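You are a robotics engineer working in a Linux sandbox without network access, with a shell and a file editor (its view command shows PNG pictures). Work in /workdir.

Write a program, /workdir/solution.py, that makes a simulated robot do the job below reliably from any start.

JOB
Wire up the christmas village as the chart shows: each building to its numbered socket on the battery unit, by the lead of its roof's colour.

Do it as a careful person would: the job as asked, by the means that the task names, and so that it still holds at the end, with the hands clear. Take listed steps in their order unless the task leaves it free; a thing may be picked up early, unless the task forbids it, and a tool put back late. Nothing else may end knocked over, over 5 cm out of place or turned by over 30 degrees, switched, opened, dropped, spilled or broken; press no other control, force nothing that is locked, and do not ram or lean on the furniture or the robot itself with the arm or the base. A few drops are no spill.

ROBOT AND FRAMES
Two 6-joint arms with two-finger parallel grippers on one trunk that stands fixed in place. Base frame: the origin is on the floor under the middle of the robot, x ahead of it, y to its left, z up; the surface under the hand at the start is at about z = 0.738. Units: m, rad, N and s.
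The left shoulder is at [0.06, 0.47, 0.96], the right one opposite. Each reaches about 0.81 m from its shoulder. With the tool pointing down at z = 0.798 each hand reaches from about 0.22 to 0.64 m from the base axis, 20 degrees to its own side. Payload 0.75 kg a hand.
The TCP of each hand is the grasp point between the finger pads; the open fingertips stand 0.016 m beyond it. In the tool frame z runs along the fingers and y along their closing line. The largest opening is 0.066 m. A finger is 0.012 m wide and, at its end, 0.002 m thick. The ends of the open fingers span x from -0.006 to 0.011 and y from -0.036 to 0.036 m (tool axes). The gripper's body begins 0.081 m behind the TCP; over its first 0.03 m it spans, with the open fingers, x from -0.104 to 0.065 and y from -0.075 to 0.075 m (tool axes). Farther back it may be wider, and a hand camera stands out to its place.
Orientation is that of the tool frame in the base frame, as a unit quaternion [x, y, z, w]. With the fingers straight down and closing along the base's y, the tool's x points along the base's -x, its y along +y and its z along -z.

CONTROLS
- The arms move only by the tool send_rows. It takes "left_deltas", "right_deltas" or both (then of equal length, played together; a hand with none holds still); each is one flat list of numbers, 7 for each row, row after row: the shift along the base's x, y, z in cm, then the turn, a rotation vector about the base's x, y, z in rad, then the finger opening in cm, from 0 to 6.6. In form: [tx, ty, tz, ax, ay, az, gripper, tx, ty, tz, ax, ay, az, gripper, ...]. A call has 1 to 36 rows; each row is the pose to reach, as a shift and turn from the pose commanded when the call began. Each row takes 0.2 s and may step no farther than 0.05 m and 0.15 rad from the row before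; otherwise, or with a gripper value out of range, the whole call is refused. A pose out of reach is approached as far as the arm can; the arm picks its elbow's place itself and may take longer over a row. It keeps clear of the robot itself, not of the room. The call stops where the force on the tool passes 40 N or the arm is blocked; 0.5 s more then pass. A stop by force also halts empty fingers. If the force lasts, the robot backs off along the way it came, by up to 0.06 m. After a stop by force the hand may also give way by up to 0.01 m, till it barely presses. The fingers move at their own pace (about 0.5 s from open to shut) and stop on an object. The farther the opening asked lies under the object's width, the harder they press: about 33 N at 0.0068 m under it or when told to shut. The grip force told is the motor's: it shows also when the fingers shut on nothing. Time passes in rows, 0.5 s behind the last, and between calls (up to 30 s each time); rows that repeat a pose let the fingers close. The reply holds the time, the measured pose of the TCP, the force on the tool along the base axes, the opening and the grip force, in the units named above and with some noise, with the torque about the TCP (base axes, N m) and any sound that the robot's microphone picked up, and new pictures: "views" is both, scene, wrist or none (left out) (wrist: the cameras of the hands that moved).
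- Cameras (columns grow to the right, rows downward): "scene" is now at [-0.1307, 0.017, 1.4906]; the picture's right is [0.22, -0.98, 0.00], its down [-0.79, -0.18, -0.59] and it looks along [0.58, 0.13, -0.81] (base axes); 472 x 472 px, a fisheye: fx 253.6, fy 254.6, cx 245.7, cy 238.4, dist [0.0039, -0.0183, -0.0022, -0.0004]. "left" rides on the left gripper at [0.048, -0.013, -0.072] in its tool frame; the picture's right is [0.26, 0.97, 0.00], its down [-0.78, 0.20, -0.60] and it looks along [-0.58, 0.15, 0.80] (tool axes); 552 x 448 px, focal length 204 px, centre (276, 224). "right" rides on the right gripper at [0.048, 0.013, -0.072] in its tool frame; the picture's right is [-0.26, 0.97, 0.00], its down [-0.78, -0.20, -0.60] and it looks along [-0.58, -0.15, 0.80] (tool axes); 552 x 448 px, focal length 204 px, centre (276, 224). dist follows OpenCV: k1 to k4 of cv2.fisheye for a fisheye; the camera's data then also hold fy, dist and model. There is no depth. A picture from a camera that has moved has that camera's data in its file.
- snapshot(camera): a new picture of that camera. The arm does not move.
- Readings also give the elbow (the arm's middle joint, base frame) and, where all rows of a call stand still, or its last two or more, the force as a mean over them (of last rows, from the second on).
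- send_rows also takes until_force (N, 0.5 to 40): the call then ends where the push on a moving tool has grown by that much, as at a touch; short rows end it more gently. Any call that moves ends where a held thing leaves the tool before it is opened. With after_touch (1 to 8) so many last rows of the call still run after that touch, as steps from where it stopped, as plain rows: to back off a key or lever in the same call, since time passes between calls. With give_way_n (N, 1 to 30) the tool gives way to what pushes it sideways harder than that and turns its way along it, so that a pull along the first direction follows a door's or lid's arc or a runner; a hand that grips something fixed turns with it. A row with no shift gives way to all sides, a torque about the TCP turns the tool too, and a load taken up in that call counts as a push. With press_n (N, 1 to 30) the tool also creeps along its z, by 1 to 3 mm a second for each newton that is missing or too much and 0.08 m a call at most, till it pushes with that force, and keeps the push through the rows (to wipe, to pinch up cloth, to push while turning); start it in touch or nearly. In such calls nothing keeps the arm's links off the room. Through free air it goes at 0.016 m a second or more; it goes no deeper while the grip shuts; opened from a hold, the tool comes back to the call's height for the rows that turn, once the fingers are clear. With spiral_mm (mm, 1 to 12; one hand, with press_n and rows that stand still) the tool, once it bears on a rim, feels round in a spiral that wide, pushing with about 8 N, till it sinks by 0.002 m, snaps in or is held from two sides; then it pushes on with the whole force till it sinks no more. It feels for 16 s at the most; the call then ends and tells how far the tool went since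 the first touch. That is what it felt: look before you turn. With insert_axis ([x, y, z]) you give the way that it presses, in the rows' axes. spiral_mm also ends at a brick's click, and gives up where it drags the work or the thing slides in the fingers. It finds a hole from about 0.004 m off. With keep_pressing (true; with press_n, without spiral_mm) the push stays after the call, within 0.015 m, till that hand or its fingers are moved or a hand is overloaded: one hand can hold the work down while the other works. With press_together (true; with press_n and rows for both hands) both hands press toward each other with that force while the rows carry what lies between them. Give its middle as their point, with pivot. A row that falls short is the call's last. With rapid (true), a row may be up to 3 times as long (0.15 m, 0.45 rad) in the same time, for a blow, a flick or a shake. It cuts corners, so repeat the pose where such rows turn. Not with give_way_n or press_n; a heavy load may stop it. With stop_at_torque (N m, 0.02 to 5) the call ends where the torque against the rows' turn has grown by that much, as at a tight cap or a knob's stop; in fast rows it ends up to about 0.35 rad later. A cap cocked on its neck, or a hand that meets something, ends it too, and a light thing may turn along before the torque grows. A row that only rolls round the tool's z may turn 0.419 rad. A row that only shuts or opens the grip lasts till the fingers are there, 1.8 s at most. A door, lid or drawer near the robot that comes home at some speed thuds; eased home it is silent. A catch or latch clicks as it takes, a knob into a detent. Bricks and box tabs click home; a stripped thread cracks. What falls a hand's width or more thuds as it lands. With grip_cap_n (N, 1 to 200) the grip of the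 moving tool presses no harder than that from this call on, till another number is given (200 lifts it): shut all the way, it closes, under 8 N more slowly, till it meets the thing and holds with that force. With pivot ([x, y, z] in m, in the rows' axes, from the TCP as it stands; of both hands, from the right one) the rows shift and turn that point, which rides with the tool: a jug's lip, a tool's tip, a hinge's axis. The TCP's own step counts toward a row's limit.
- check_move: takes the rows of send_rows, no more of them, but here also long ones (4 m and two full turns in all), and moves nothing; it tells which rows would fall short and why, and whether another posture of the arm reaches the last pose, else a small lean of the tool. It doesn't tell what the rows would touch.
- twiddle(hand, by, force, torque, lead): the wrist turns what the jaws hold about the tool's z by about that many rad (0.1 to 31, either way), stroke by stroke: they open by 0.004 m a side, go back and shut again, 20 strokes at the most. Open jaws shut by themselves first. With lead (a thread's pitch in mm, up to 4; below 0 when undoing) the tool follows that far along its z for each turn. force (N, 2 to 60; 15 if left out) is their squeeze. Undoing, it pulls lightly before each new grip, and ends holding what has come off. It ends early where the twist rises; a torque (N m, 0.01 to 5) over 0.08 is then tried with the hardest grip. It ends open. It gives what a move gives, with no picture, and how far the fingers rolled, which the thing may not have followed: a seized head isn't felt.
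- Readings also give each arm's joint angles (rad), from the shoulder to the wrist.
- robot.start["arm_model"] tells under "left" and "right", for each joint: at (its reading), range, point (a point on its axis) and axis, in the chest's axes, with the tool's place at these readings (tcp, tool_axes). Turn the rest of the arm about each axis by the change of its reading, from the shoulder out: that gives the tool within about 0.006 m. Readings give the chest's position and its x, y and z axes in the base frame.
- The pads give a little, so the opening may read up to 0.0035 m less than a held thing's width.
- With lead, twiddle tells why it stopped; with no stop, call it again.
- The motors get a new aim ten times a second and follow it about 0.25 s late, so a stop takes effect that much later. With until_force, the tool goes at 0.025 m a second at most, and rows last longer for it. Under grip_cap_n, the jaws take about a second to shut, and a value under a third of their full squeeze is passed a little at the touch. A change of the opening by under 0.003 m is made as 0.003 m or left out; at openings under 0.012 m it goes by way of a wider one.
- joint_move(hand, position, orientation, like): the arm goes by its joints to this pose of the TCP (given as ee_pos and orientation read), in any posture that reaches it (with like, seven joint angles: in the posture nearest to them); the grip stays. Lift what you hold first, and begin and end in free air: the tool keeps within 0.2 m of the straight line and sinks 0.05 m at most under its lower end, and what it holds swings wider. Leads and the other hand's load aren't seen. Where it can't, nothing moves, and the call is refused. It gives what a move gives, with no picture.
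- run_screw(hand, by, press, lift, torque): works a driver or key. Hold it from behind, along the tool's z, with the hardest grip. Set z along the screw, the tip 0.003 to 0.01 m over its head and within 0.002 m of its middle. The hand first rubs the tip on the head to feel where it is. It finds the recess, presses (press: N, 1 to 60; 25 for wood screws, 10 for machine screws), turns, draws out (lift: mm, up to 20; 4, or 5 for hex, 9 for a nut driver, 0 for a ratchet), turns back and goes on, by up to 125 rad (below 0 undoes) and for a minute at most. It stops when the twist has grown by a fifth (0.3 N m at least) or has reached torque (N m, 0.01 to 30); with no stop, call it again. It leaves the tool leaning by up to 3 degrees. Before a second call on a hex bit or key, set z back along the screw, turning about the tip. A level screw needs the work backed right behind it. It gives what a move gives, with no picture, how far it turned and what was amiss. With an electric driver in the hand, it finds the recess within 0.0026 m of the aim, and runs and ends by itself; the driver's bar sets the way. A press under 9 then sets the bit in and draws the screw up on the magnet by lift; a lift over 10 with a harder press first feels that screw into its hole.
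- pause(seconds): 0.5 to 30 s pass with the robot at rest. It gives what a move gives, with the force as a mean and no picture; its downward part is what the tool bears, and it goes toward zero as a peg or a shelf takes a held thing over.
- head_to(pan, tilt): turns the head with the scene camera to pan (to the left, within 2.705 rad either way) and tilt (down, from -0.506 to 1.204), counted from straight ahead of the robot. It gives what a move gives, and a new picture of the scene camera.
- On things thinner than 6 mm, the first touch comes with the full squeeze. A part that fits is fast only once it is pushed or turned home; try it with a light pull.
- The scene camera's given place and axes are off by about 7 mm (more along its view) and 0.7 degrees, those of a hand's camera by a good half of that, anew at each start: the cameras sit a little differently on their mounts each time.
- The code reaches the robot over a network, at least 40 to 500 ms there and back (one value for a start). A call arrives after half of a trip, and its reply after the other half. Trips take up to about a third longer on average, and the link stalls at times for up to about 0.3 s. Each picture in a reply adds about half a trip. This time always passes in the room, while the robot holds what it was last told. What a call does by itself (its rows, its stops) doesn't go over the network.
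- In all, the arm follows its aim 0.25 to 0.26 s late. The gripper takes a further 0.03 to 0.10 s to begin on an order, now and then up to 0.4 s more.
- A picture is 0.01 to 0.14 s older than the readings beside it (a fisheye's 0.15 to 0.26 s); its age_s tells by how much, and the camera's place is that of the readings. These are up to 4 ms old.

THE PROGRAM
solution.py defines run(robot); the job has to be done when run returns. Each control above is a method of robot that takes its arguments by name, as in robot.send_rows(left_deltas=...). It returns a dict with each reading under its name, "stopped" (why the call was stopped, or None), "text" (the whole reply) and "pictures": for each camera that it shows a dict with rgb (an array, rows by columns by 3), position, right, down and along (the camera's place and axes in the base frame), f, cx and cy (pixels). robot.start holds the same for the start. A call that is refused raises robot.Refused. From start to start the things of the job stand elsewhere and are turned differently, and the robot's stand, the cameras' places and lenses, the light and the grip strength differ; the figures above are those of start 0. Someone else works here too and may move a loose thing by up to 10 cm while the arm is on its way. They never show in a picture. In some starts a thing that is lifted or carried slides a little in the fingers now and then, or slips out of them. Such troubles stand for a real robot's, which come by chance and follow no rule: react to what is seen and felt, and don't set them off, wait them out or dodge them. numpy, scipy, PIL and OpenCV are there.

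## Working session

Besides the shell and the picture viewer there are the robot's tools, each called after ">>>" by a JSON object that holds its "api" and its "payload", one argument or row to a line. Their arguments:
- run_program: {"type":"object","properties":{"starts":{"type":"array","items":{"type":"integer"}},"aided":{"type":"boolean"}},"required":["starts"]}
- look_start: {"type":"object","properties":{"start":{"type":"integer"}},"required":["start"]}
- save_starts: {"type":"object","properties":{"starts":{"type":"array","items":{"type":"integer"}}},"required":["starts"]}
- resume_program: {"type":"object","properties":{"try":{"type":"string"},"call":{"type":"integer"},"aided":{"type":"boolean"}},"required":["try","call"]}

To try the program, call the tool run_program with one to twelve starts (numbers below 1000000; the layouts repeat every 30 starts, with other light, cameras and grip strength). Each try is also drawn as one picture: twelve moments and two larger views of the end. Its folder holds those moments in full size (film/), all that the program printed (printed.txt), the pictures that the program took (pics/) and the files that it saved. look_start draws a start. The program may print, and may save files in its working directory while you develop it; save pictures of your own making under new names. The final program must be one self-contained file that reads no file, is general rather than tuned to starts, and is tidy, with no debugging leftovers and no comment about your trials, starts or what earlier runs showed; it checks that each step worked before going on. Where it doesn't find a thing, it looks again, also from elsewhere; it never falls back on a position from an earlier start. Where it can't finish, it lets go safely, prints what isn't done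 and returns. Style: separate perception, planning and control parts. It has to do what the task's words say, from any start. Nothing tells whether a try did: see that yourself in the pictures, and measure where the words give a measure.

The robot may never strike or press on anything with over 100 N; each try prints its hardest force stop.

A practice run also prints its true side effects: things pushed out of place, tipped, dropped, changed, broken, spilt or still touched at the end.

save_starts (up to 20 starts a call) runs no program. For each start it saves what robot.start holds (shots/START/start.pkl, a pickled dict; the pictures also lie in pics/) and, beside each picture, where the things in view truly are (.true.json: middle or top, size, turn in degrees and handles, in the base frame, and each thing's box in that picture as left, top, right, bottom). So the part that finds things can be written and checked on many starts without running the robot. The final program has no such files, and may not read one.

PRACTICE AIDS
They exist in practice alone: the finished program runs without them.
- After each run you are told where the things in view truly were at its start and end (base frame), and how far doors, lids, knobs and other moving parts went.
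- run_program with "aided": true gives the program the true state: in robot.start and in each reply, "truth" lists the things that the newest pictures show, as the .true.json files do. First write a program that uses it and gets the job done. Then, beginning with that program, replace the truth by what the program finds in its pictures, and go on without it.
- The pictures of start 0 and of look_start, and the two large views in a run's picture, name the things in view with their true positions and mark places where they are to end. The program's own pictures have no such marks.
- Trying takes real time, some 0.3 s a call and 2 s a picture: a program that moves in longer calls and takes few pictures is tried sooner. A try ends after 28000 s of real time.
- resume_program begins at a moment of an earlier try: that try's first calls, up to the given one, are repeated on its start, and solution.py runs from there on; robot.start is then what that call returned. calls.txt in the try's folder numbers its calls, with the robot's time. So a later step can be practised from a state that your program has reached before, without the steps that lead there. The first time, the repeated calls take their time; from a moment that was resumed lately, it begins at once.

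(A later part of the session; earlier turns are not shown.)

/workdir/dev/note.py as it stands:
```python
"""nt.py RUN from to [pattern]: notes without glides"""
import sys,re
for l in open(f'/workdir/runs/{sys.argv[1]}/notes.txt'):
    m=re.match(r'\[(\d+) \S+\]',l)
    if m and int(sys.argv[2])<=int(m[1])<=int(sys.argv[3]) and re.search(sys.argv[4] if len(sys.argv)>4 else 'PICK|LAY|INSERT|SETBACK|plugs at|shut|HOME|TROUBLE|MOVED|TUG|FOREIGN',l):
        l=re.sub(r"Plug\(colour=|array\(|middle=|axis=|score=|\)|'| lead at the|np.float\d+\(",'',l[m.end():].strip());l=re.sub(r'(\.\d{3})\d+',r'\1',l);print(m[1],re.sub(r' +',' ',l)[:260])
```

```bash
cd /workdir; cat src/50_control.py src/55_handling.py
```

```text
# ----------------------------------------------------------------------------
# Control: one arm
# ----------------------------------------------------------------------------

class Setback(Exception):
    """A step did not work out; the job may try it another way."""


# By how much a joint's aim has to lead it: against the weight (per metre of lever), and against friction.
SAG = np.array([0, 0.041, 0.032, 0.075, 0.065, 0])
FRICTION = np.array([0.0045, -0.001, 0.007, 0.002, 0.001, 0.005])
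LOAD_FRICTION = np.array([0, 0.028, 0, 0.02, 0.01, 0])
COMPLIANCE = np.array([0.009, 0.0042, 0.0044, 0.014, 0.0125, 0.09])     # and against a torque, per N m
CIRCLING = (0.6, 1, 1, 1, 1, 1, 1, 0.8, 0.6, 0.3)
ROW_SHIFT, ROW_TURN, ROWS_PER_CALL = 0.048, 0.145, 36


class Arm:
    """Moves one arm through true postures, and keeps track of what its motors aim at."""

    def __init__(self, robot, hand):
        self.robot, self.hand = robot, hand
        self.kinematics = Kinematics(hand, robot.start["arm_model"][hand], robot.start["chest position"])
        self.calibration = Calibration(self.kinematics)
        self.snapped = False
        self.note(robot.start)
        picture = robot.start["pictures"][hand]
        self.lens, self.nominal_mount = Lens(picture), self.read.inverse() * camera_pose(picture)
        self.opening = WIDE_OPEN
        self.aim, self.aim_known = self.read, True

    def note(self, reply):
        self.reply = reply
        self.snapped |= "snap" in str(reply.get("heard"))
        self.angles = np.array(self.reading("joint angles"))[JOINTS]
        self.read = Pose(self.reading("ee_pos"), Rotation.from_quat(self.reading("orientation")).as_matrix())

    def reading(self, name):
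        return self.reply[f"{self.hand}_{name}"]

    @property
    def posture(self):
        return self.angles + self.calibration.offsets

    @property
    def pose(self):
        return self.calibration.true(self.angles, self.read)

    @property
    def mount(self):
        return self.nominal_mount * self.calibration.mount

    def free_pixels(self, opening):
        return self.lens.free_of_fingers(self.mount, opening)

    def look(self):
        picture = self.robot.snapshot(camera=self.hand)["pictures"][self.hand]
        return View(picture, self.calibration, self.angles, self.free_pixels(self.reading("grip_width")))

    def lag(self, angles):
        """The lead that holds each joint, and how much more it takes to move it."""
        tool = self.kinematics.forward(angles)
        levers = self.kinematics.jacobian(angles, tool.p - 0.1 * tool.R[:, 2])[2]
        return SAG * levers, FRICTION + LOAD_FRICTION * abs(levers)

    def strain(self, force):
        """The lead of each joint that makes the fingertips push with this force."""
        return COMPLIANCE * (force @ self.kinematics.jacobian(self.angles, self.read.to_world(FINGERTIP)))

    def send(self, aims):
        """Play aims for the motors, split into rows and calls of allowed length."""
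        rows = []
        for a, b in zip([self.aim] + aims, aims):
            steps = 1 + int(max(np.linalg.norm(b.p - a.p) / ROW_SHIFT,
                                np.linalg.norm(rotvec_of(b.R @ a.R.T)) / ROW_TURN))
            rows += [a.toward(b, (i + 1) / steps) for i in range(steps)]
        for first in range(0, len(rows), ROWS_PER_CALL):
            part = rows[first:first + ROWS_PER_CALL]
            deltas = [[*100 * (row.p - self.aim.p), *rotvec_of(row.R @ self.aim.R.T), 100 * self.opening] for row in part]
            self.note(self.robot.send_rows(**{f"{self.hand}_deltas": np.round(deltas, 6).ravel().tolist()}))
            self.aim = part[-1]
            self.check_arrival()

    def check_arrival(self):
        trouble = self.reply["stopped"] or next((key for key in self.reply if "out of reach" in key), None)
        if trouble:
            NOTE("TROUBLE", trouble, self.reading("contact_force"))
            self.aim, self.aim_known = self.kinematics.forward(self.angles + self.lag(self.angles)[0]), False
            raise Setback(f"the {self.hand} arm did not arrive: {trouble}")

    def leading(self, angles, direction):
        sag, friction = self.lag(angles)
        return angles + sag + 0.8 * friction * np.sign(direction)

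    def swing(self, angles):
        """Let the robot find its own way by the joints: only so can the wrist bend to its other side."""
        aim = self.kinematics.forward(angles)
        try:
            self.note(self.robot.joint_move(hand=self.hand, position=aim.p.tolist(),
                                            orientation=Rotation.from_matrix(aim.R).as_quat().tolist(),
                                            like=np.insert(angles, 2, 0).tolist()))
        except self.robot.Refused as refusal:
            raise Setback(f"the {self.hand} arm can't go there: {refusal}") from None
        self.aim, self.aim_known = aim, True
        self.check_arrival()

    def travel(self, path):
        """Go with even joint motion from one posture to the next."""
        stops = [self.angles] + [posture - self.calibration.offsets for posture in path]
        aims = []
        for a, b in zip(stops, stops[1:]):
            if min(abs(a[4]), b[4] * np.sign(a[4])) < LEAST_BEND / 2:
                self.send(aims)
                self.swing(self.leading(b, b - a))
                aims = []
            else:
                aims += [self.kinematics.forward(self.leading(angles, b - a))
                         for angles in np.linspace(a, b, 2 + int(effort(a, b) / 0.16))[1:]]
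        self.send(aims)
        if not self.aim_known:
            self.swing(self.leading(stops[-1], stops[-1] - self.angles))
        self.note(self.robot.pause(seconds=0.5))

    def glide(self, goal, pace=0.012):
        """Go straight to a pose near by, at so many metres a row."""
        start, nearest = self.pose, self.kinematics.nearest
        swing = np.linalg.norm(rotvec_of(goal.R @ start.R.T))
        count = 1 + int(max(np.linalg.norm(goal.p - start.p) / pace, swing / 0.07))
        path = [nearest(start.toward(goal, k / count), self.posture) for k in range(count + 1)]
        if any(q is None for q in path):
            raise Setback(f"it is out of the {self.hand} arm's reach")
        aimed, (sag, friction) = nearest(self.aim, self.angles), self.lag(self.angles)
        lead = np.zeros(6) if aimed is None else np.clip(aimed - self.angles - sag, -1.3 * friction, 1.3 * friction)
        moving, aims = np.ptp(path, axis=0) > 0.0006, []
        for before, q in zip(path, path[1:]):
            angles = self.angles + q - path[0]
            (sag, friction), direction = self.lag(angles), np.sign(q - before)
            lead = np.where(moving, direction * np.maximum(friction, direction * lead), lead)
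            aims.append(self.kinematics.forward(angles + sag + lead))
        self.send(aims + aims[-1:] * 2)
        NOTE("  glide", np.round((goal.p - start.p) * 1e3, 1), np.round((self.pose.p - goal.p) * 1e3, 1), self.reading("mean force"), self.reply.get("heard") or "")

    def bear(self, push, circle=0.0, aside=0.0):
        """Bear down with so many newtons, and with a force aside; a circling aim makes friction let go."""
        (sag, friction), strain = self.lag(self.angles), self.strain(aside - push * UP)
        eased = self.angles + sag + friction * np.sign(np.round(strain / 0.004))
        share = next((share for share in np.arange(1, 0, -0.05) if self.kinematics.margin(eased + share * strain) > 0.005), 0)
        aim = self.kinematics.forward(eased + share * strain)
        self.send([aim.shifted(circle * share * heading(step * np.pi / 3))
                   for step, share in enumerate(CIRCLING) if circle] + [aim] * 3)

    def touch_down(self, goal, within):
        """Lower the hand to about a pose, in small steps, till it rests lightly on something."""
        self.glide(goal.shifted(within * UP), 0.005)
        for _ in range(3 + int(2 * within / 0.003)):
            height = self.pose.p[2]
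            self.glide(Pose(np.r_[goal.p[:2], height - 0.003], goal.R), 0.002)
            if self.reading("mean force")[2] > 4.5 or height - self.pose.p[2] < 0.001:
                height = self.pose.p[2]
                give = self.kinematics.jacobian(self.angles, self.read.p)[2] @ self.strain(UP)
                self.bear(0.0055 / give)
                if height - self.pose.p[2] < 0.0023:
                    return
        raise Setback(f"the {self.hand} hand felt nothing under it")

    def grip(self, opening):
        self.opening = opening
        self.send([self.aim] * 3)

    def holds_plug(self):
        return self.opening == 0 and abs(self.reading("grip_width") - 0.0108) < 0.002
# ----------------------------------------------------------------------------
# Control: one hand at work
# ----------------------------------------------------------------------------

# Where the pin is while the hole is looked at: before, over and beside it. The last three are for when cords hide it.
SIGHTING_STATIONS = [(0.04, 0.06, 0), (0, 0.045, 0), (0, 0.012, 0), (0.015, 0.03, 0), (0, 0.06, 0.02), (0, 0.06, -0.02)]
OVER_SHOULDER = 0.019                       # the held pin's height at which the fingertips are over a half seated plug's body
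CORD_CELLS = 18                             # how much of a held plug's portrait a cord covers at least
RIGHTING = 2000                             # N for each metre that the pushing hand has drifted


class Hand:
    """Looks at things with one arm, takes plugs, lays them down and plugs them in."""

    def __init__(self, arm, village):
        self.arm, self.village = arm, village
        self.planner = PlugPlanner(arm, village)
        self.grasp = self.held = self.origin = None       # the held plug: in the tool's frame, and as it lay
        self.parked = False
        self.middles_seen = [0.0]           # where, between the fingers, the camera has shown held plugs

    def go(self, posture):
        path = self.planner.route(posture, self.held)
        if path is None:
            raise Setback(f"there is no clear way for the {self.arm.hand} arm")
        self.parked = False
        self.arm.travel(path)
        NOTE(" go", self.arm.hand, len(path), np.round(np.degrees(posture)))

    def begin(self, option):
        self.planner.tried.append(option.posture)
        self.go(option.posture)

    def park(self):
        if not self.parked:
            self.go(self.planner.rest_posture())
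            self.parked = True

    def look_at(self, points, directions, distances):
        """A view of all these points, or None."""
        postures = self.planner.viewpoints(points, directions, distances)
        if not postures:
            return None
        self.go(min(postures, key=lambda q: effort(q, self.arm.posture)))
        if self.arm.opening != WIDE_OPEN:
            self.arm.grip(WIDE_OPEN)
        return self.arm.look()

    def pick(self, plug, option):
        arm, grasp, crossed = self.arm, option.move, False
        NOTE("PICK", arm.hand, plug, np.degrees([grasp.dip, grasp.skew, grasp.lean]), option.cost)
        arm.grip(grasp.opening)
        self.begin(option)
        if self.village.lying(plug):
            plug, crossed = self.come_down_on(plug, grasp)
        else:
            for up in (0.018, 0.004, 0):
                arm.glide(grasp.pose(plug, 0, up), 0.006)
        arm.grip(0)
        NOTE("  shut", arm.reading("grip_width"), arm.reading("finger_force"), np.round((arm.pose.p - grasp.pose(plug).p) * 1e3, 1))
        if not arm.holds_plug():
            KEEP("miss", arm.look(), plug=plug)
            raise Setback(f"the fingers did not get the {plug.colour} plug alone")
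        self.grasp = Grasp(np.arctan2(-arm.pose.R[2, 2], arm.pose.R[2, 0]), 0, grasp.sense)
        self.held, self.origin = self.grasp.held(plug.colour), plug
        if crossed and self.planner.can_slide(plug, grasp, 0.035):
            arm.glide(grasp.pose(plug, 0.035, 0.008), 0.006)
        arm.glide(grasp.way(plug)[0])
        view = arm.look()
        self.check_grip(view)
        if self.carries_cord(view):
            self.origin = replace(plug, middle=plug.middle - 0.06 * plug.axis)
            raise Setback(f"a cord has come along with the {plug.colour} plug")

    def carries_cord(self, view):
        """Whether a cord shows at the held plug, and stays there as the hand moves aside."""
        arm = self.arm
        suspect = cords_on(view, self.held.carried(arm.pose))
        if suspect.sum() > CORD_CELLS:
            _, across, along = arm.pose.R.T
            arm.glide(arm.pose.shifted(-0.015 * np.sign(across[0]) * across - 0.018 * along))
            view = arm.look()
            NOTE("  SUSPECT", suspect.sum())
            suspect = (mean_over(suspect, np.ones((3, 3))) > 0.1) & cords_on(view, self.held.carried(arm.pose))
            NOTE("  then", suspect.sum())
        return suspect.sum() > CORD_CELLS

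    def come_down_on(self, plug, grasp):
        """Set the open fingers down round a lying plug; gives that as last seen, and whether cords cross it."""
        arm = self.arm
        view = arm.look()
        found = refind_plug(view, plug)
        KEEP("pick", view, plug=plug, found=found)
        if found is None:
            raise Setback(f"the {plug.colour} plug is not where it was seen")
        cords = cords_beside(view, Pose.level(found.middle + 0.004 * UP, yaw_of(grasp.sense * found.axis)))
        back = self.planner.run_up(found, grasp, cords)
        NOTE("  SHOVEL" if back else "  refound", back, np.round((found.middle - plug.middle) * 1e3, 1), round(found.score, 2), np.round(cords[::3] * 1e3))
        arm.glide(grasp.pose(found, back, 0.018))
        plug = refind_plug(arm.look(), found) or found
        if back:
            arm.touch_down(grasp.pose(plug, back), 0.005)
            rest = arm.pose.p[2] - grasp.pose(plug).p[2]
            arm.glide(grasp.pose(plug, 0, rest + 0.003), 0.004)
            arm.touch_down(grasp.pose(plug, 0, rest), 0.003)
        else:
            arm.touch_down(grasp.pose(plug), 0.005)
        return plug, np.any(abs(cords) < PLUG_HALF)

    def check_grip(self, view):
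        if not self.arm.holds_plug():
            KEEP("lost", view)
            raise Setback(f"the {self.held.colour} plug slipped")
        self.held = held_plug(view, self.arm.mount, self.held)
        self.middles_seen.append(self.held.middle[1])
        self.held.middle[1] = np.median(self.middles_seen)
        NOTE("  held", np.round(self.held.middle * 1e3, 1), round(np.degrees(np.arctan2(self.held.axis[0], self.held.axis[2])), 1), round(self.held.score, 2))
        KEEP("held", view, held=self.held, pose=self.arm.pose)

    def lay(self, taker):
        """Put the held plug down where that hand can take it."""
        arm = self.arm
        plug, option = self.planner.laying(self.origin, self.grasp, taker.planner)
        if plug is None:
            raise Setback("there is no room to lay the plug down")
        NOTE("LAY", arm.hand, plug)
        self.begin(option)
        arm.glide(option.move.pose(plug, 0, 0.018))
        arm.touch_down(option.move.pose(plug), 0.005)
        self.village.loose.insert(0, plug)
        self.let_go()
        return plug

    def let_go(self):
        arm = self.arm
        arm.bear(0)
        arm.grip(RELEASE_OPENING)
        self.held = None
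        self.withdraw()

    def withdraw(self):
        for pose in self.planner.way_out():
            self.arm.glide(pose)

    def recover(self):
        """After a setback: put down what is held, get clear of the work, and shun the move that failed."""
        self.planner.failed += self.planner.tried[-1:]
        with suppress(Setback):
            if self.held and self.arm.holds_plug():
                if self.arm.pose.R[2, 0] < 0:
                    self.withdraw()
                self.lay(self)
                return
        with suppress(Setback):
            if not self.parked:
                self.let_go()

    def plug_in(self, end):
        arm = self.arm
        insertion, view = self.approach(end)
        hole = self.close_in(insertion, self.village.socket(end).p, view)
        arm.snapped = False
        for ahead in (-0.0014, -0.0034, 0.001):
            if self.enter(insertion, hole + ahead * heading(insertion.azimuth)):
                break
            arm.bear(0)
            arm.glide(arm.pose.shifted(0.008 * UP), 0.004)
            self.check_grip(arm.look())
        else:
            raise Setback("the pin did not find the socket")
        self.seat(insertion, hole)
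        self.let_go()
        view = arm.look()
        KEEP("seated", view, hole=hole, end=end)
        if not (arm.snapped or plug_stands_in(view, hole, end.colour)) or shows_empty(view, hole):
            raise Setback("the plug did not stay in its socket")
        self.village.seated.add(end)
        if not arm.snapped:
            self.village.unsnapped.add(end)

    def approach(self, end):
        """Bring the plug before its socket, also if that has been moved; gives the insertion and a view."""
        for _ in range(3):
            option = cheapest(self.planner.insertions(self.held, self.village.socket(end), 1.15), self.arm.posture)
            if option is None:
                break
            NOTE("INSERT", end, self.village.socket(end).p, round(np.degrees(option.move.azimuth)), option.cost)
            self.begin(option)
            view = self.arm.look()
            if follow_socket(view, self.village, end) < 2 * NOTABLE_SHIFT:
                return option.move, view
            NOTE("MOVED", end)
        raise Setback(f"the {self.arm.hand} hand can't bring the plug to its socket")

    def close_in(self, insertion, hole, view):
        """Bring the pin near the hole, looking at both on the way, and from aside if need be; gives the hole's place."""
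        arm, rays, level = self.arm, [], hole[2]
        across = heading(insertion.azimuth + np.pi / 2)
        for count, (back, up, aside) in enumerate(SIGHTING_STATIONS):
            if count:
                arm.glide(insertion.pose(self.held, hole + aside * across, back, up))
                view = arm.look()
            self.check_grip(view)
            seen = sight_hole(view, hole, 0.007 if rays else 0.014)
            KEEP("hole", view, hole=hole, seen=seen)
            if seen is not None:
                rays.append((view.camera.p, seen))
                NOTE("  hole", np.round((seen - hole) * 1e3, 1), np.round(crossing(rays, level) * 1e3, 1))
                hole = crossing(rays, level)
            if count >= 2 and len(rays) >= 2:
                break
        if not rays:
            raise Setback("the socket is not to be seen")
        if count > 2:
            arm.glide(insertion.pose(self.held, hole, 0, 0.03))
            arm.glide(insertion.pose(self.held, hole, 0, 0.012))
        return hole

    def tip_from(self, hole):
        return self.arm.pose.to_world(self.held.tip) - hole

    def enter(self, insertion, hole):
        """Set the pin on the hole and work it in; tells whether it has gone in."""
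        arm = self.arm
        for up in (0.007, 0.0045, 0.003, 0.003, 0.003):
            arm.glide(insertion.pose(self.held, hole, 0, up), 0.002)
            if up <= 0.003 and np.hypot(*self.tip_from(hole)[:2]) < 0.0007:
                break
        if np.hypot(*self.tip_from(hole)[:2]) > 0.006:
            raise Setback("something holds the hand back")
        for up in (0, -0.002, -0.004):
            arm.glide(insertion.pose(self.held, hole, 0, up), 0.0015)
            if self.tip_from(hole)[2] - up > 0.0012:
                break
        touched = self.tip_from(hole)[2]
        for push in (4, 6.5, 9, 9):
            arm.bear(push, 0.002)
            if self.tip_from(hole)[2] < max(-0.0032, touched - 0.003):
                break
        entered = self.tip_from(hole)[2] < max(-0.0022, touched - 0.002)
        NOTE("  ENTER", entered, push, round(touched * 1e3, 1), np.round(self.tip_from(hole) @ turn(UP * insertion.azimuth) * 1e3, 1), _tilt(self))
        KEEP("entered", None, hole=hole, held=self.held, pose=arm.pose, arm=arm.hand, azimuth=insertion.azimuth)
        return entered

    def seat(self, insertion, hole):
        """Push the plug home; if it slides in the fingers instead, they press on its shoulder."""
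        arm = self.arm
        self.push(0.008)
        for _ in range(2):
            if arm.snapped:
                return
            arm.grip(RELEASE_OPENING)
            for pace in (0.006, 0.002):
                arm.glide(insertion.pose(self.grasp.held(self.held.colour), hole, 0, OVER_SHOULDER), pace)
            arm.grip(0)
            NOTE("  SHOULDER", arm.reading("grip_width"))
            KEEP("shoulder", arm.look())
            if arm.reading("grip_width") > 0.001:
                self.push(0.016)

    def push(self, depth):
        """Push down ever harder, without drifting aside, till the plug snaps in or the hand has sunk so far."""
        arm, start = self.arm, self.arm.pose.p
        for push in range(5, 36, 3):
            drift = arm.pose.p - start
            if arm.snapped or drift[2] < -depth:
                break
            arm.bear(push, aside=np.clip(-RIGHTING * drift * [1, 1, 0], -5, 5))
            NOTE("  press", push, np.round((arm.pose.p - start) * 1e3, 1), arm.reading("mean force"), _tilt(self), arm.reading("grip_width"))
        arm.bear(0)
        NOTE("  HOME", arm.snapped, push - 3, np.round((arm.pose.p - start) * 1e3, 1), _tilt(self))
```

```bash
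cd /workdir; cat src/58_survey.py src/60_job.py src/35_sockets.py; cat dev/seq.py
```

```text
# ----------------------------------------------------------------------------
# Control: looking round
# ----------------------------------------------------------------------------

LEAD_PLACES = [(0.03, 0.19), (-0.11, 0.17), (-0.12, 0.03), (-0.1, 0.31), (-0.22, 0.17)]     # from the unit: ahead, outward


def spread_about(middle, half_x, half_y, half_z=0.0):
    return middle + np.array(list(product((-1, 0, 1), repeat=3))) * [half_x, half_y, half_z]


class Survey:
    """Takes the cameras to the things and keeps the picture of the village up to date."""

    def __init__(self, robot, hands, village):
        self.robot, self.hands, self.village = robot, hands, village
        self.sightings, self.buildings_seen = [], []

    def use(self, hand):
        """Only one arm is over the table at a time."""
        for other in self.hands.values():
            if other is not hand:
                other.park()
        return hand

    def look_at(self, points, directions, distances, hand=None):
        """A view of the points by this hand, else by the nearer one if it can; None if there is none."""
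        nearer_first = sorted(self.hands.values(), key=lambda hand: -SIDE[hand.arm.hand] * points[:, 1].mean()
                              - (0 if hand.parked else 0.1))
        for hand in [hand] if hand else nearer_first:
            with suppress(Setback):
                if view := self.use(hand).look_at(points, directions, distances):
                    return view
        return None

    def first_look(self):
        village = self.village
        self.find_unit()
        for name in ("right", "left"):
            hand = self.use(self.hands[name])
            self.calibrate(hand)
            for aside in (0.36, 0.2, 0.02):
                self.look_for_buildings(village.unit.p + [0.15, SIDE[name] * aside, 0], hand)
        for ahead, aside in product((0.2, 0.1, 0.28), (0.44, 0.28, 0.1, -0.1, -0.28, -0.44)):
            if len({seen.colour for seen in self.buildings_seen}) < len(COLOURS):
                self.look_for_buildings(village.unit.p + [ahead, aside, 0])
        marks = self.fit()
        for colour in {seen.colour for seen in self.buildings_seen}:
            yaw = np.median([seen.frame.yaw for seen in self.buildings_seen if seen.colour == colour])
            village.buildings[colour] = Pose.level(marks[colour], yaw)
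        village.face = np.median([unit_face(sighting.view, village.unit) for sighting in self.sightings
                                  if sighting.height == UNIT_HEIGHT], 0)
        if not village.buildings:
            raise Setback("no building was found")
        self.read_chart()
        for side, (ahead, aside) in product((1, -1), LEAD_PLACES):
            if any(len(village.plugs(colour, SURE)) < 2 for colour in village.buildings if village.side(colour) == side):
                self.look_for_plugs(village.unit.p + [ahead, side * aside, 0])
        NOTE("survey", village.table, village.unit.p, {c: f.p for c, f in village.buildings.items()}, village.chart)

    def find_unit(self):
        self.use(None)
        for pan, tilt in ((0.0, 0.9), (0.4, 0.8), (-0.4, 0.8)):
            self.robot.head_to(pan=pan, tilt=tilt)
            view = View(self.robot.snapshot(camera="scene")["pictures"]["scene"])
            KEEP("scene", view)
            self.village.unit = find_unit_roughly(view, self.village.table)
            if self.village.unit:
                return
        raise Setback("the battery unit was not found")

    def calibrate(self, hand):
        """Look at the unit's markings from many sides, to learn the errors of an arm and its camera."""
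        corners = self.village.unit.to_world(list(product((-0.05, 0.02), np.linspace(-0.125, 0.125, 6), [0])))
        sightings = []
        for distances in ((0.17, 0.22, 0.28), (0.25, 0.32)):
            postures = hand.planner.viewpoints(corners, looking_down(range(0, 360, 30), (42, 58, 75)), distances, True)
            for posture in varied(postures, hand.arm.posture, 11):
                with suppress(Setback):
                    hand.go(posture)
                    view = hand.arm.look()
                    KEEP("cal", view)
                    sightings += filter(None, [sight_unit(view, self.village.unit)])
            if len(sightings) >= 7:
                break
        if len(sightings) < 4:
            raise Setback(f"the {hand.arm.hand} camera can't make out the battery unit")
        self.sightings += sightings
        self.fit()

    def fit(self):
        self.village.table, marks, misfits = adjust(self.sightings, self.village.table)
        NOTE("fit", len(misfits), np.percentile(misfits, [50, 90, 100]))
        self.village.unit = unit_from_marks(marks)
        return marks

    def buildings_about(self, place, hand=None):
        place = np.r_[place[:2], self.village.table + BASE_HEIGHT]
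        view = self.look_at(spread_about(place + [0.01, 0, 0.03], 0.07, 0.15, 0.03),
                            looking_down((-30, -15, 0, 15, 30), (50, 60)), (0.28, 0.33), hand)
        KEEP("houses", view)
        return [seen for seen in (find_buildings(view, place, 0.15, 0.3) if view else [])
                if np.linalg.norm(seen.frame.p - view.camera.p) < 0.45]

    def look_for_buildings(self, place, hand=None):
        found = self.buildings_about(place, hand)
        if found:
            view = found[0].view
            self.buildings_seen += found
            self.sightings.append(Sighting(view, [seen.colour for seen in found], BASE_HEIGHT,
                                           np.array([seen.frame.p for seen in found])))
            view.calibration.white = np.median([seen.white for seen in self.buildings_seen
                                                if seen.view.calibration is view.calibration], 0)

    def look_down_on(self, place, half=0.05, distances=(0.21, 0.26)):
        return self.look_at(spread_about(np.r_[place[:2], self.village.table], half, half),
                            looking_down(range(0, 360, 60), (75,)) + [-UP], distances)

    def look_again(self, end):
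        """Make sure of the places of the battery unit and of an end's building, which may have been moved."""
        village = self.village
        view = self.look_down_on(village.unit.p, 0.1, (0.28, 0.33))
        found = view and locate_unit(view, village.face, village.unit, 0.12, 0.6)
        if found and np.abs(found.to_world(socket_places()) - village.unit.to_world(socket_places())).max() > NOTABLE_SHIFT:
            NOTE("MOVED unit", found.p - village.unit.p)
            village.unit = found
        for seen in [] if end.at_unit else self.buildings_about(village.socket(end).p):
            if seen.colour == end.colour and np.linalg.norm(seen.frame.p - village.socket(end).p) > NOTABLE_SHIFT:
                NOTE("MOVED", end, seen.frame.p - village.socket(end).p)
                village.buildings[end.colour] = seen.frame

    def check_connections(self):
        """Look at all the sockets once more; gives the ends whose plugs have come out."""
        village, unseen, empty = self.village, set(self.village.seated), set()
        for end in sorted(unseen, key=lambda end: -village.socket(end).p[1]):
            view = end in unseen and self.look_at(spread_about(village.socket(end).p, 0.03, 0.1, 0.02),
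                                                  looking_down((-30, 0, 30), (55, 65)), (0.27, 0.31))
            for other in list(unseen) if view else []:
                hole = village.socket(other).p
                if in_plain_sight(view, hole):
                    unseen.remove(other)
                    if shows_empty(view, hole) and not plug_stands_in(view, hole, other.colour):
                        empty.add(other)
            KEEP("check", view or None)
        NOTE("CHECK", [str(end) for end in empty], len(unseen))
        village.seated -= empty
        village.unsnapped -= empty
        return empty

    def read_chart(self):
        village = self.village
        middle = np.mean([frame.p for frame in village.buildings.values()], 0) + [0.24, 0, 0.13]
        for aside, up in product((0, 0.15, -0.15), (0, 0.06)):
            view = self.look_at(spread_about(middle + [0, aside, up], 0.02, 0.2, 0.12),
                                looking_down((-20, 0, 20), (30, 38)), (0.42, 0.48))
            KEEP("chart", view)
            village.chart = view and read_chart(view, middle + [0, aside, 0])
            if village.chart:
                return
        raise Setback("the chart could not be read")

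    def look_for_plugs(self, place):
        """Look down on a place; plugs that should show there and don't are marked as gone."""
        village = self.village
        view = self.look_down_on(place)
        if view is None:
            return []
        found = find_plugs(view, village)
        KEEP("leads", view, found=found)
        NOTE(" plugs at", place[:2], [(plug.colour, round(plug.score, 2)) for plug in found])
        for plug in village.loose:
            if in_plain_sight(view, plug.middle):
                plug.score = 0.0
        cords = cords_below(view, village.table)
        village.cords = np.vstack([village.cords[~in_plain_sight(view, village.cords)], cords[in_plain_sight(view, cords)]])
        fair = [plug for plug in found if plug.score > 2 * LIKELY]
        village.loose = fair + [plug for plug in village.loose if not any(
            other.colour == plug.colour and (not plug.score or np.linalg.norm(other.middle - plug.middle) < 0.025)
            for other in fair)]
        return found

    def inspect(self, plug):
        """Look from three sides at what seems to be a plug; gives it as it lies or hangs, or None."""
        place, views = plug.middle + 0.02 * unit(plug.seen_from - plug.middle), []
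        for azimuth in (0, 120, 240):
            directions = looking_down((azimuth - 25, azimuth, azimuth + 25), (64, 72))
            views += filter(None, [self.look_at(spread_about(place, 0.035, 0.035, 0.03), directions, (0.18, 0.22, 0.26))])
            KEEP("inspect", views[-1] if views else None, plug=plug)
        found = plug_in_space(views, plug.seen_from, plug.middle) if len(views) > 1 else None
        NOTE("INSPECT", len(views), plug.middle, found)
        if found and found.colour == plug.colour and found.score > LIKELY and all(
                block.distance(found.middle) > 0.004 for block in self.village.uprights()):
            return self.village.lying(found) or found
        return None

    def find_lead(self, colour, warily):
        """The loose plugs of a colour: looked for where they last were, then all over the table."""
        village, refuted = self.village, []
        known = village.plugs(colour)
        likely = known[0].middle if known else village.unit.p + [-0.06, 0.18 * village.side(colour), 0]
        grid = [village.unit.p + [x, y, 0] for x, y in product((-0.13, 0.03, 0.13), np.arange(-0.45, 0.46, 0.15))]
        places, doubtful = [likely] + sorted(grid, key=lambda place: np.linalg.norm(place - likely)), []
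        for count, place in enumerate(places, 1):
            plugs = [plug for plug in self.look_for_plugs(place) if plug.colour == colour]
            if not warily and any(plug.score > SURE for plug in plugs):
                return [plug for plug in plugs if plug.score > SURE]
            doubtful = sorted(doubtful + [replace(plug) for plug in plugs], key=lambda plug: plug.score)
            while doubtful and doubtful[-1].score > (FAINT if count % 7 == 1 < count else 2 * LIKELY) and len(refuted) < count:
                plug = doubtful.pop()
                if all(np.linalg.norm(plug.middle - other) > 0.015 for other in refuted):
                    if found := self.inspect(plug):
                        return [found]
                    refuted.append(plug.middle)
        raise Setback(f"no loose {colour} plug was found")
# ----------------------------------------------------------------------------
# The job
# ----------------------------------------------------------------------------

MOST_FAILURES, MOST_FAILURES_IN_ALL = 6, 16         # for one end, and for the whole job


class Job:
    def __init__(self, robot):
        self.village = Village()
        self.arms = {name: Arm(robot, name) for name in SIDE}
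        self.hands = {name: Hand(arm, self.village) for name, arm in self.arms.items()}
        self.survey = Survey(robot, self.hands, self.village)
        self.troubles = {}                  # what last went wrong at each end

    def run(self):
        try:
            self.survey.first_look()
            self.wire_up()
            if self.survey.check_connections():
                self.wire_up()
        except Setback as setback:
            print(f"Stopped: {setback}.")
        finally:
            self.clear_hands()
        KEEP("scene", View(self.survey.robot.snapshot(camera="scene")["pictures"]["scene"]))
        self.report()

    def wire_up(self):
        """Make all connections; one that has failed three times waits for the others."""
        order, failures = working_order(self.village), Counter()
        while sum(failures.values()) < MOST_FAILURES_IN_ALL:
            pending = [end for end in order if end not in self.village.seated and failures[end] < MOST_FAILURES]
            if not pending:
                return
            end = next_end(sorted(pending, key=lambda end: failures[end] // 3), self.village, self.arms.values())
            try:
                self.connect(end, warily=failures[end] > 0)
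            except Setback as setback:
                NOTE("SETBACK", end, setback)
                failures[end] += 1
                self.troubles[end] = str(setback)
                for hand in self.hands.values():
                    hand.recover()
            for hand in self.hands.values():
                hand.planner.tried.clear()
            KEEP("scene", View(self.survey.robot.snapshot(camera="scene")["pictures"]["scene"]))

    def connect(self, end, warily):
        """Take a plug and put it in; one that no hand can take for that is first laid otherwise."""
        if warily:
            self.survey.look_again(end)
        socket, laid = self.village.socket(end), None
        takers = [hand for hand in self.hands.values() if hand.planner.difficulty(end) < np.inf]
        for _ in range(3 if takers else 0):
            plugs = inner_first(self.survey.find_lead(end.colour, warily and not laid), socket)
            if laid:
                plugs.sort(key=lambda plug: np.linalg.norm(plug.middle - laid.middle))
            for plug in plugs:
                if self.village.lying(plug) and (hand := self.take(plug, lambda planner: planner.grasps_for(plug, socket))):
                    return hand.plug_in(end)
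                if hand := self.take(plug, lambda planner: planner.grasps(plug, MOVING_GRASPS)):
                    laid = hand.lay(hand if hand in takers else takers[0])
                    break
            else:
                break
        raise Setback("the plug or its socket is out of reach")

    def take(self, plug, grasps):
        """Pick up a plug by the best of the grasps that the hands' planners offer; gives the hand that has it, or None."""
        choices = [(hand, option) for hand in self.hands.values() for option in grasps(hand.planner)]
        if not choices:
            return None
        hand, option = min(choices, key=lambda choice: choice[1].cost)
        plug.score = 0.0
        self.survey.use(hand).pick(plug, option)
        return hand

    def clear_hands(self):
        for hand, _ in product(self.hands.values(), range(2)):
            try:
                if hand.held:
                    hand.recover()
                hand.park()
            except Setback:
                hand.recover()

    def report(self):
        village = self.village
        for end in (End(colour, at_unit) for colour, at_unit in product(COLOURS, (False, True))):
            if end not in village.seated:
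                print(f"Not done: the {end} ({self.troubles.get(end, 'not begun')}).")
            elif end in village.unsnapped:
                print(f"Not sure: the {end} stands in its socket, but was not heard to snap home.")
        print(f"{len(village.seated)} of {2 * SOCKETS} plugs are in their sockets.")


def run(robot):
    Job(robot).run()
# ----------------------------------------------------------------------------
# Perception: a socket from close by
# ----------------------------------------------------------------------------

NOTABLE_SHIFT = 0.008


def sight_hole(view, place, within, least=0.7):
    """The middle of the empty socket within this distance of a place, or None; cords may hide part of it."""
    patch = Patch(view, Pose(place), within + 0.009, within + 0.009, 0.0003)
    ratio = patch.rgb / view.white
    cords = (np.ptp(ratio, axis=-1) > 0.17) & (abs(chroma(ratio)) > 0.38)
    bare, grey = patch.seen & ~cv2.dilate(cords.astype(np.uint8), np.ones((5, 5))).astype(bool), ratio.mean(-1)
    radius = np.hypot(*patch.stencil(0.0075))
    disc, hole = radius < 0.0075, radius < HOLE_RADIUS
    shown, hole_shown = mean_over(bare, disc) + 1e-3, mean_over(bare, hole) + 1e-3
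    mean, square = mean_over(grey * bare, disc) / shown, mean_over(grey**2 * bare, disc) / shown
    share = np.minimum(hole_shown * hole.sum() / (shown * disc.sum()), 0.5)
    darker = mean - mean_over(grey * bare, hole) / hole_shown
    score = darker * np.sqrt(share / (1 - share) / (abs(square - mean**2) + 0.002))
    score *= (hole_shown > 0.45) & (shown > 0.45) & (np.linalg.norm(patch.points - place, axis=-1) < within)
    return patch.points.reshape(-1, 3)[score.argmax()] if score.max() > least else None


def shows_empty(view, hole):
    return sight_hole(view, hole, 0.004, 0.85) is not None


def plug_stands_in(view, hole, colour):
    spine = hole + np.outer(np.linspace(0.008, 0.028, 11), UP)
    return coloured(sample(view.rgb, view.pixels(spine[None])) / view.white, colour).mean() > 0.6


def follow_socket(view, village, end):
    """Update the village if the view shows that a socket has been moved; tells how far it has."""
    was = village.socket(end)
    if end.at_unit:
        found = locate_unit(view, village.face, village.unit, 0.06, 0.3)
        if found and np.linalg.norm((found * village.unit.inverse() * was).p - was.p) > NOTABLE_SHIFT:
            village.unit = found
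    else:
        found = sight_hole(view, was.p, 0.045, 0.85)
        if found is not None and np.linalg.norm(found - was.p) > NOTABLE_SHIFT:
            village.buildings[end.colour] = Pose(found, was.R)
    return np.linalg.norm(village.socket(end).p - was.p)


def crossing(rays, height):
    """The place where lines of sight (eye, place seen) meet, given its height roughly."""
    rows, values = [0.08 * UP[None]], [[0.08 * height]]
    for eye, seen in rays:
        along = unit(seen - eye)
        rows.append((np.eye(3) - np.outer(along, along)) * 0.1 / np.linalg.norm(seen - eye))
        values.append(rows[-1] @ eye)
    return np.linalg.lstsq(np.vstack(rows), np.concatenate(values), rcond=None)[0]
"""seq.py NNN: order of events per start, compact. capital=building, small=unit; x crossed, s shovel, L lay, ! setback, ? enter false, i inspect"""
import glob,sys,re
for f in sorted(glob.glob(f'/workdir/runs/{sys.argv[1]}_*/notes.txt')):
    o='';looks=0
    for l in open(f):
        c=l.split()[0][1:] if l.strip() else ''
        if 'plugs at' in l: looks+=1
        if m:=re.search(r"PICK (\w+) Plug\(colour='(\w+)",l): o+=' '+('.'*min(looks-1,5) if o else '')+m[2][0];looks=0;pc=c
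        if m:=re.search(r'(refound|SHOVEL) .*\[(.*)\]$',l):
            xs=[float(x) for x in m[2].split()]
            if m[1]=='SHOVEL': o+=f's@{c}'
            elif any(abs(x)<23 for x in xs): o+=f'x@{c}'
        if 'SUSPECT' in l: o+='q'
        if 'come along' in l and 'raised' in l: o+='Q'
        if 'MOVED' in l: o+='M'
        if 'CHECK' in l: o+=' '+l.split('CHECK')[1].strip()
        if 'LAY' in l: o+=f'L@{pc}'
        if 'INSPECT' in l: o+=' i'
        if 'INSERT' in l: o+='B' if 'building' in l else 'U'
        if 'ENTER False' in l: o+='?'
        if 'SETBACK' in l: o+='!'
        if 'HOME False' in l: o+='n'
        if 'TROUBLE' in l: o+='T'
        if 'CRASH' in l: o+=' CRASH'
    print(f.split('/')[3][9:],o[:330])
```

```bash
cd /workdir/dev; python3 note.py 032_start84 240 460 'PICK|INSERT|MOVED|raised|SETBACK|LAY|TROUBLE|INSPECT|hole|ENTER|HOME|survey' | cut -c1-230; grep -n "survey\|fit" ../runs/032_start84/notes.txt | cut -c1-600; cat ../src/32_unit.py
```

```text
247 INSERT orange building [ 0.571 -0.357 0.763] -20 0.562
250 hole [ 3.6 -0.6 0. ] [ 575. -358.3 763.8]
252 hole [-0.9 0.3 0. ] [ 572.6 -357.2 765.6]
254 hole [0.6 0. 0. ] [ 572. -356.8 766.3]
265 ENTER False 9 0.3 [0.9 0.5 0. ] []
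274 ENTER True 4 -0.7 [-0.2 0.5 -3.4] []
278 HOME True 11 [-0.7 -0.2 -5.5] []
290 PICK right orange, [ 0.363, -0.301, 0.751], [-0.614 , 0.789, 0. ], 0.0 [48. 0. 0.] 1.920
308 INSERT orange battery unit [ 0.465 -0.235 0.781] -9 0.563
311 MOVED orange battery unit
311 INSERT orange battery unit [ 0.528 -0.038 0.781] 15 0.490
324 raised the socket is not to be seen
324 SETBACK orange battery unit the socket is not to be seen
328 LAY right orange, [ 0.355, -0.283, 0.751], [-0.611, 0.791, 0. ], 1.0
353 INSPECT 3 [ 0.350 -0.281 0.751] orange, [ 0.350, -0.283, 0.758], [-0.463, 0.785, -0.410], 0.632
353 PICK right orange, [ 0.350, -0.283, 0.758], [-0.463, 0.785, -0.410], 0.0 [48. 0. 0.] 0.0
362 LAY right orange, [ 0.375, -0.243, 0.751], [-0.221, 0.975, 0. ], 1.0
384 INSPECT 3 [ 0.464 -0.212 0.751] orange, [ 0.449, -0.231, 0.8 ], [-0.872, -0.489, -0.011], 0.008
387 PICK right orange, [ 0.372, -0.246, 0.751], [0.025, 0.999, 0. ], 0.0 [48. 0. 0.] 2.063
399 INSERT orange battery unit [ 0.528 -0.038 0.781] 7 0.519
412 raised the socket is not to be seen
412 SETBACK orange battery unit the socket is not to be seen
416 LAY right orange, [ 0.375, -0.243, 0.751], [0.040, 0.999, 0. ], 1.0
448 INSPECT 3 [ 0.367 -0.241 0.751] orange, [ 0.371, -0.242, 0.760], [ 0.214 , 0.803, -0.554], 0.649
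448 PICK right orange, [ 0.371, -0.242, 0.760], [ 0.214 , 0.803, -0.554], 0.0 [48. 0. 0.] 0.0
457 LAY right orange, [ 0.435, -0.223, 0.751], [0.612, 0.790, 0. ], 1.0
14:[43 None] fit 9 [0.2655 0.4803 0.66  ]
30:[95 None] fit 23 [0.243  0.4857 0.7503]
33:[103 None] fit 25 [0.2395 0.5346 0.7687]
48:[127 None] survey 0.7457995804612887 [ 0.4539 -0.1359  0.7818] {'yellow': array([ 0.6043, -0.0879,  0.7638]), 'red': array([0.6208, 0.2253, 0.7638]), 'orange': array([ 0.5714, -0.3577,  0.7638]), 'purple': array([ 0.5717, -0.5086,  0.7638]), 'green': array([ 0.5768, -0.2312,  0.7638]), 'blue': array([0.6042, 0.0753, 0.7638])} ['blue', 'green', 'red', 'purple', 'yellow', 'orange']
# ----------------------------------------------------------------------------
# Perception: the battery unit
# ----------------------------------------------------------------------------

def find_unit_roughly(view, table):
    """The dark green box with white marks, in a view of the whole table."""
    patch = Patch(view, Pose([0.45, 0, table + UNIT_HEIGHT]), 0.4, 0.6, 0.004)
    red, green, _ = np.moveaxis(patch.rgb, -1, 0)
    greenish = np.clip((green - red) / (green + red + 20), -0.15, 0.1)
    pale = patch.rgb.min(-1)
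    ground = cv2.morphologyEx(pale, cv2.MORPH_OPEN, np.ones((7, 7), np.uint8))
    marked = (pale - ground) / (pale + ground + 20)
    best = (0.2, None)
    for yaw in np.radians(np.arange(-88, 92, 4)):
        x, y = patch.stencil(0.16, yaw)
        inside = (abs(x + 0.005) < 0.04) & (abs(y) < 0.125)
        around = (abs(x + 0.012) < 0.07) & (abs(y) < 0.15) & ~inside
        marks = (abs(x + 0.014) < 0.024) & (abs(y) < 0.11) & (np.cos(2 * np.pi * y / SOCKET_PITCH) < -0.3)
        score = (mean_over(greenish, inside) - mean_over(greenish, around)
                 + mean_over(marked, marks) - mean_over(marked, inside & ~marks))
        if score.max() > best[0]:
            best = (score.max(), Pose.level(patch.place(np.unravel_index(score.argmax(), score.shape)), yaw))
    return best[1]


def find_rings(patch):
    """The places of the white rings round empty sockets."""
    radius = np.hypot(*patch.stencil(RING_RADIUS + 0.003))
    ring = cv2.GaussianBlur(((radius > HOLE_RADIUS) & (radius < RING_RADIUS)).astype(np.float32), (0, 0), 1)
    pale = patch.rgb.min(-1)
    contrast = mean_over(pale, ring) / (mean_over(pale, radius < HOLE_RADIUS) + 5)
    score = likeness(pale, ring) * patch.seen * (contrast > 1.15)
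    return patch.place(peaks(score, 0.55, int(0.012 / patch.cell))[:20])


def white_middle(view, frame, half_x, half_y):
    """The middle of the white mark that lies in a window, or None if it isn't wholly there."""
    patch = Patch(view, frame, half_x, half_y, 0.0004)
    pale = patch.rgb.min(-1)
    rim = np.ones(pale.shape, bool)
    rim[2:-2, 2:-2] = False
    terms = np.dstack([*np.indices(pale.shape), np.ones(pale.shape)])
    lift = pale - terms @ np.linalg.lstsq(terms[rim], pale[rim], rcond=None)[0]
    top = np.percentile(lift, 97)
    weight = np.clip(lift / max(top, 1) - 0.35, 0, 0.3)
    if top < 20 or not patch.seen.all() or weight[rim].mean() > 0.004:
        return None
    return np.tensordot(weight / weight.sum(), patch.points, 2)


def sight_unit(view, rough):
    """The rings and digits of the whole, empty battery unit, looked for about a rough pose."""
    rings = find_rings(Patch(view, rough, 0.12, 0.22, 0.001))
    for ends in combinations(rings, 2):
        first, last = sorted(ends, key=lambda p: -rough.to_local(p)[1])
        scale = np.linalg.norm(first - last) / ((SOCKETS - 1) * SOCKET_PITCH)
        gaps = np.linalg.norm(np.linspace(first, last, SOCKETS)[:, None] - rings, axis=-1)
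        if not 0.8 < scale < 1.25 or gaps.min(1).max() > 0.006:
            continue
        yaw = yaw_of(first - last) - np.pi / 2
        found = {}
        for number, ring in enumerate(rings[gaps.argmin(1)], 1):
            digit = ring + heading(yaw) * DIGIT_OFFSET * scale
            found["ring", number] = white_middle(view, Pose.level(ring, yaw), 0.0125 * scale, 0.014 * scale)
            found["digit", number] = white_middle(view, Pose.level(digit, yaw), 0.0145 * scale, 0.015 * scale)
        found = {name: place for name, place in found.items() if place is not None}
        if len(found) >= SOCKETS:
            return Sighting(view, list(found), UNIT_HEIGHT, np.array(list(found.values())))
    return None


def unit_from_marks(marks):
    rings = np.array([marks["ring", number] for number in range(1, SOCKETS + 1)])
    return Pose.level(rings.mean(0), yaw_of(socket_places()[:, 1] @ rings) - np.pi / 2)


def white_marks(patch, white):
    """How much each cell looks like a white mark on a darker ground."""
    pale = (patch.rgb / white).min(-1)
    ground = cv2.morphologyEx(pale, cv2.MORPH_OPEN, np.ones((int(0.02 / patch.cell) | 1,) * 2, np.uint8))
    return ramp(pale - ground, 0.1, 0.3) * patch.seen


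def unit_face(view, unit_pose):
    """The markings on the battery unit's top, to know it by later."""
    return white_marks(Patch(view, unit_pose, 0.044, 0.125, 0.0015), view.white)


def locate_unit(view, face, about, shift, swing):
    """The battery unit's pose within a shift and a swing of the given one, also if partly hidden; or None."""
    best = (0.25, None)
    for yaw in np.linspace(-swing, swing, 1 + 2 * int(swing / 0.025)):
        patch = Patch(view, Pose.level(about.p, about.yaw + yaw), 0.044 + shift, 0.125 + shift, 0.0015)
        score = likeness(white_marks(patch, view.white), face)
        if score.max() > best[0]:
            best = (score.max(), Pose(patch.points.reshape(-1, 3)[score.argmax()], patch.plane.R))
    return best[1]
```

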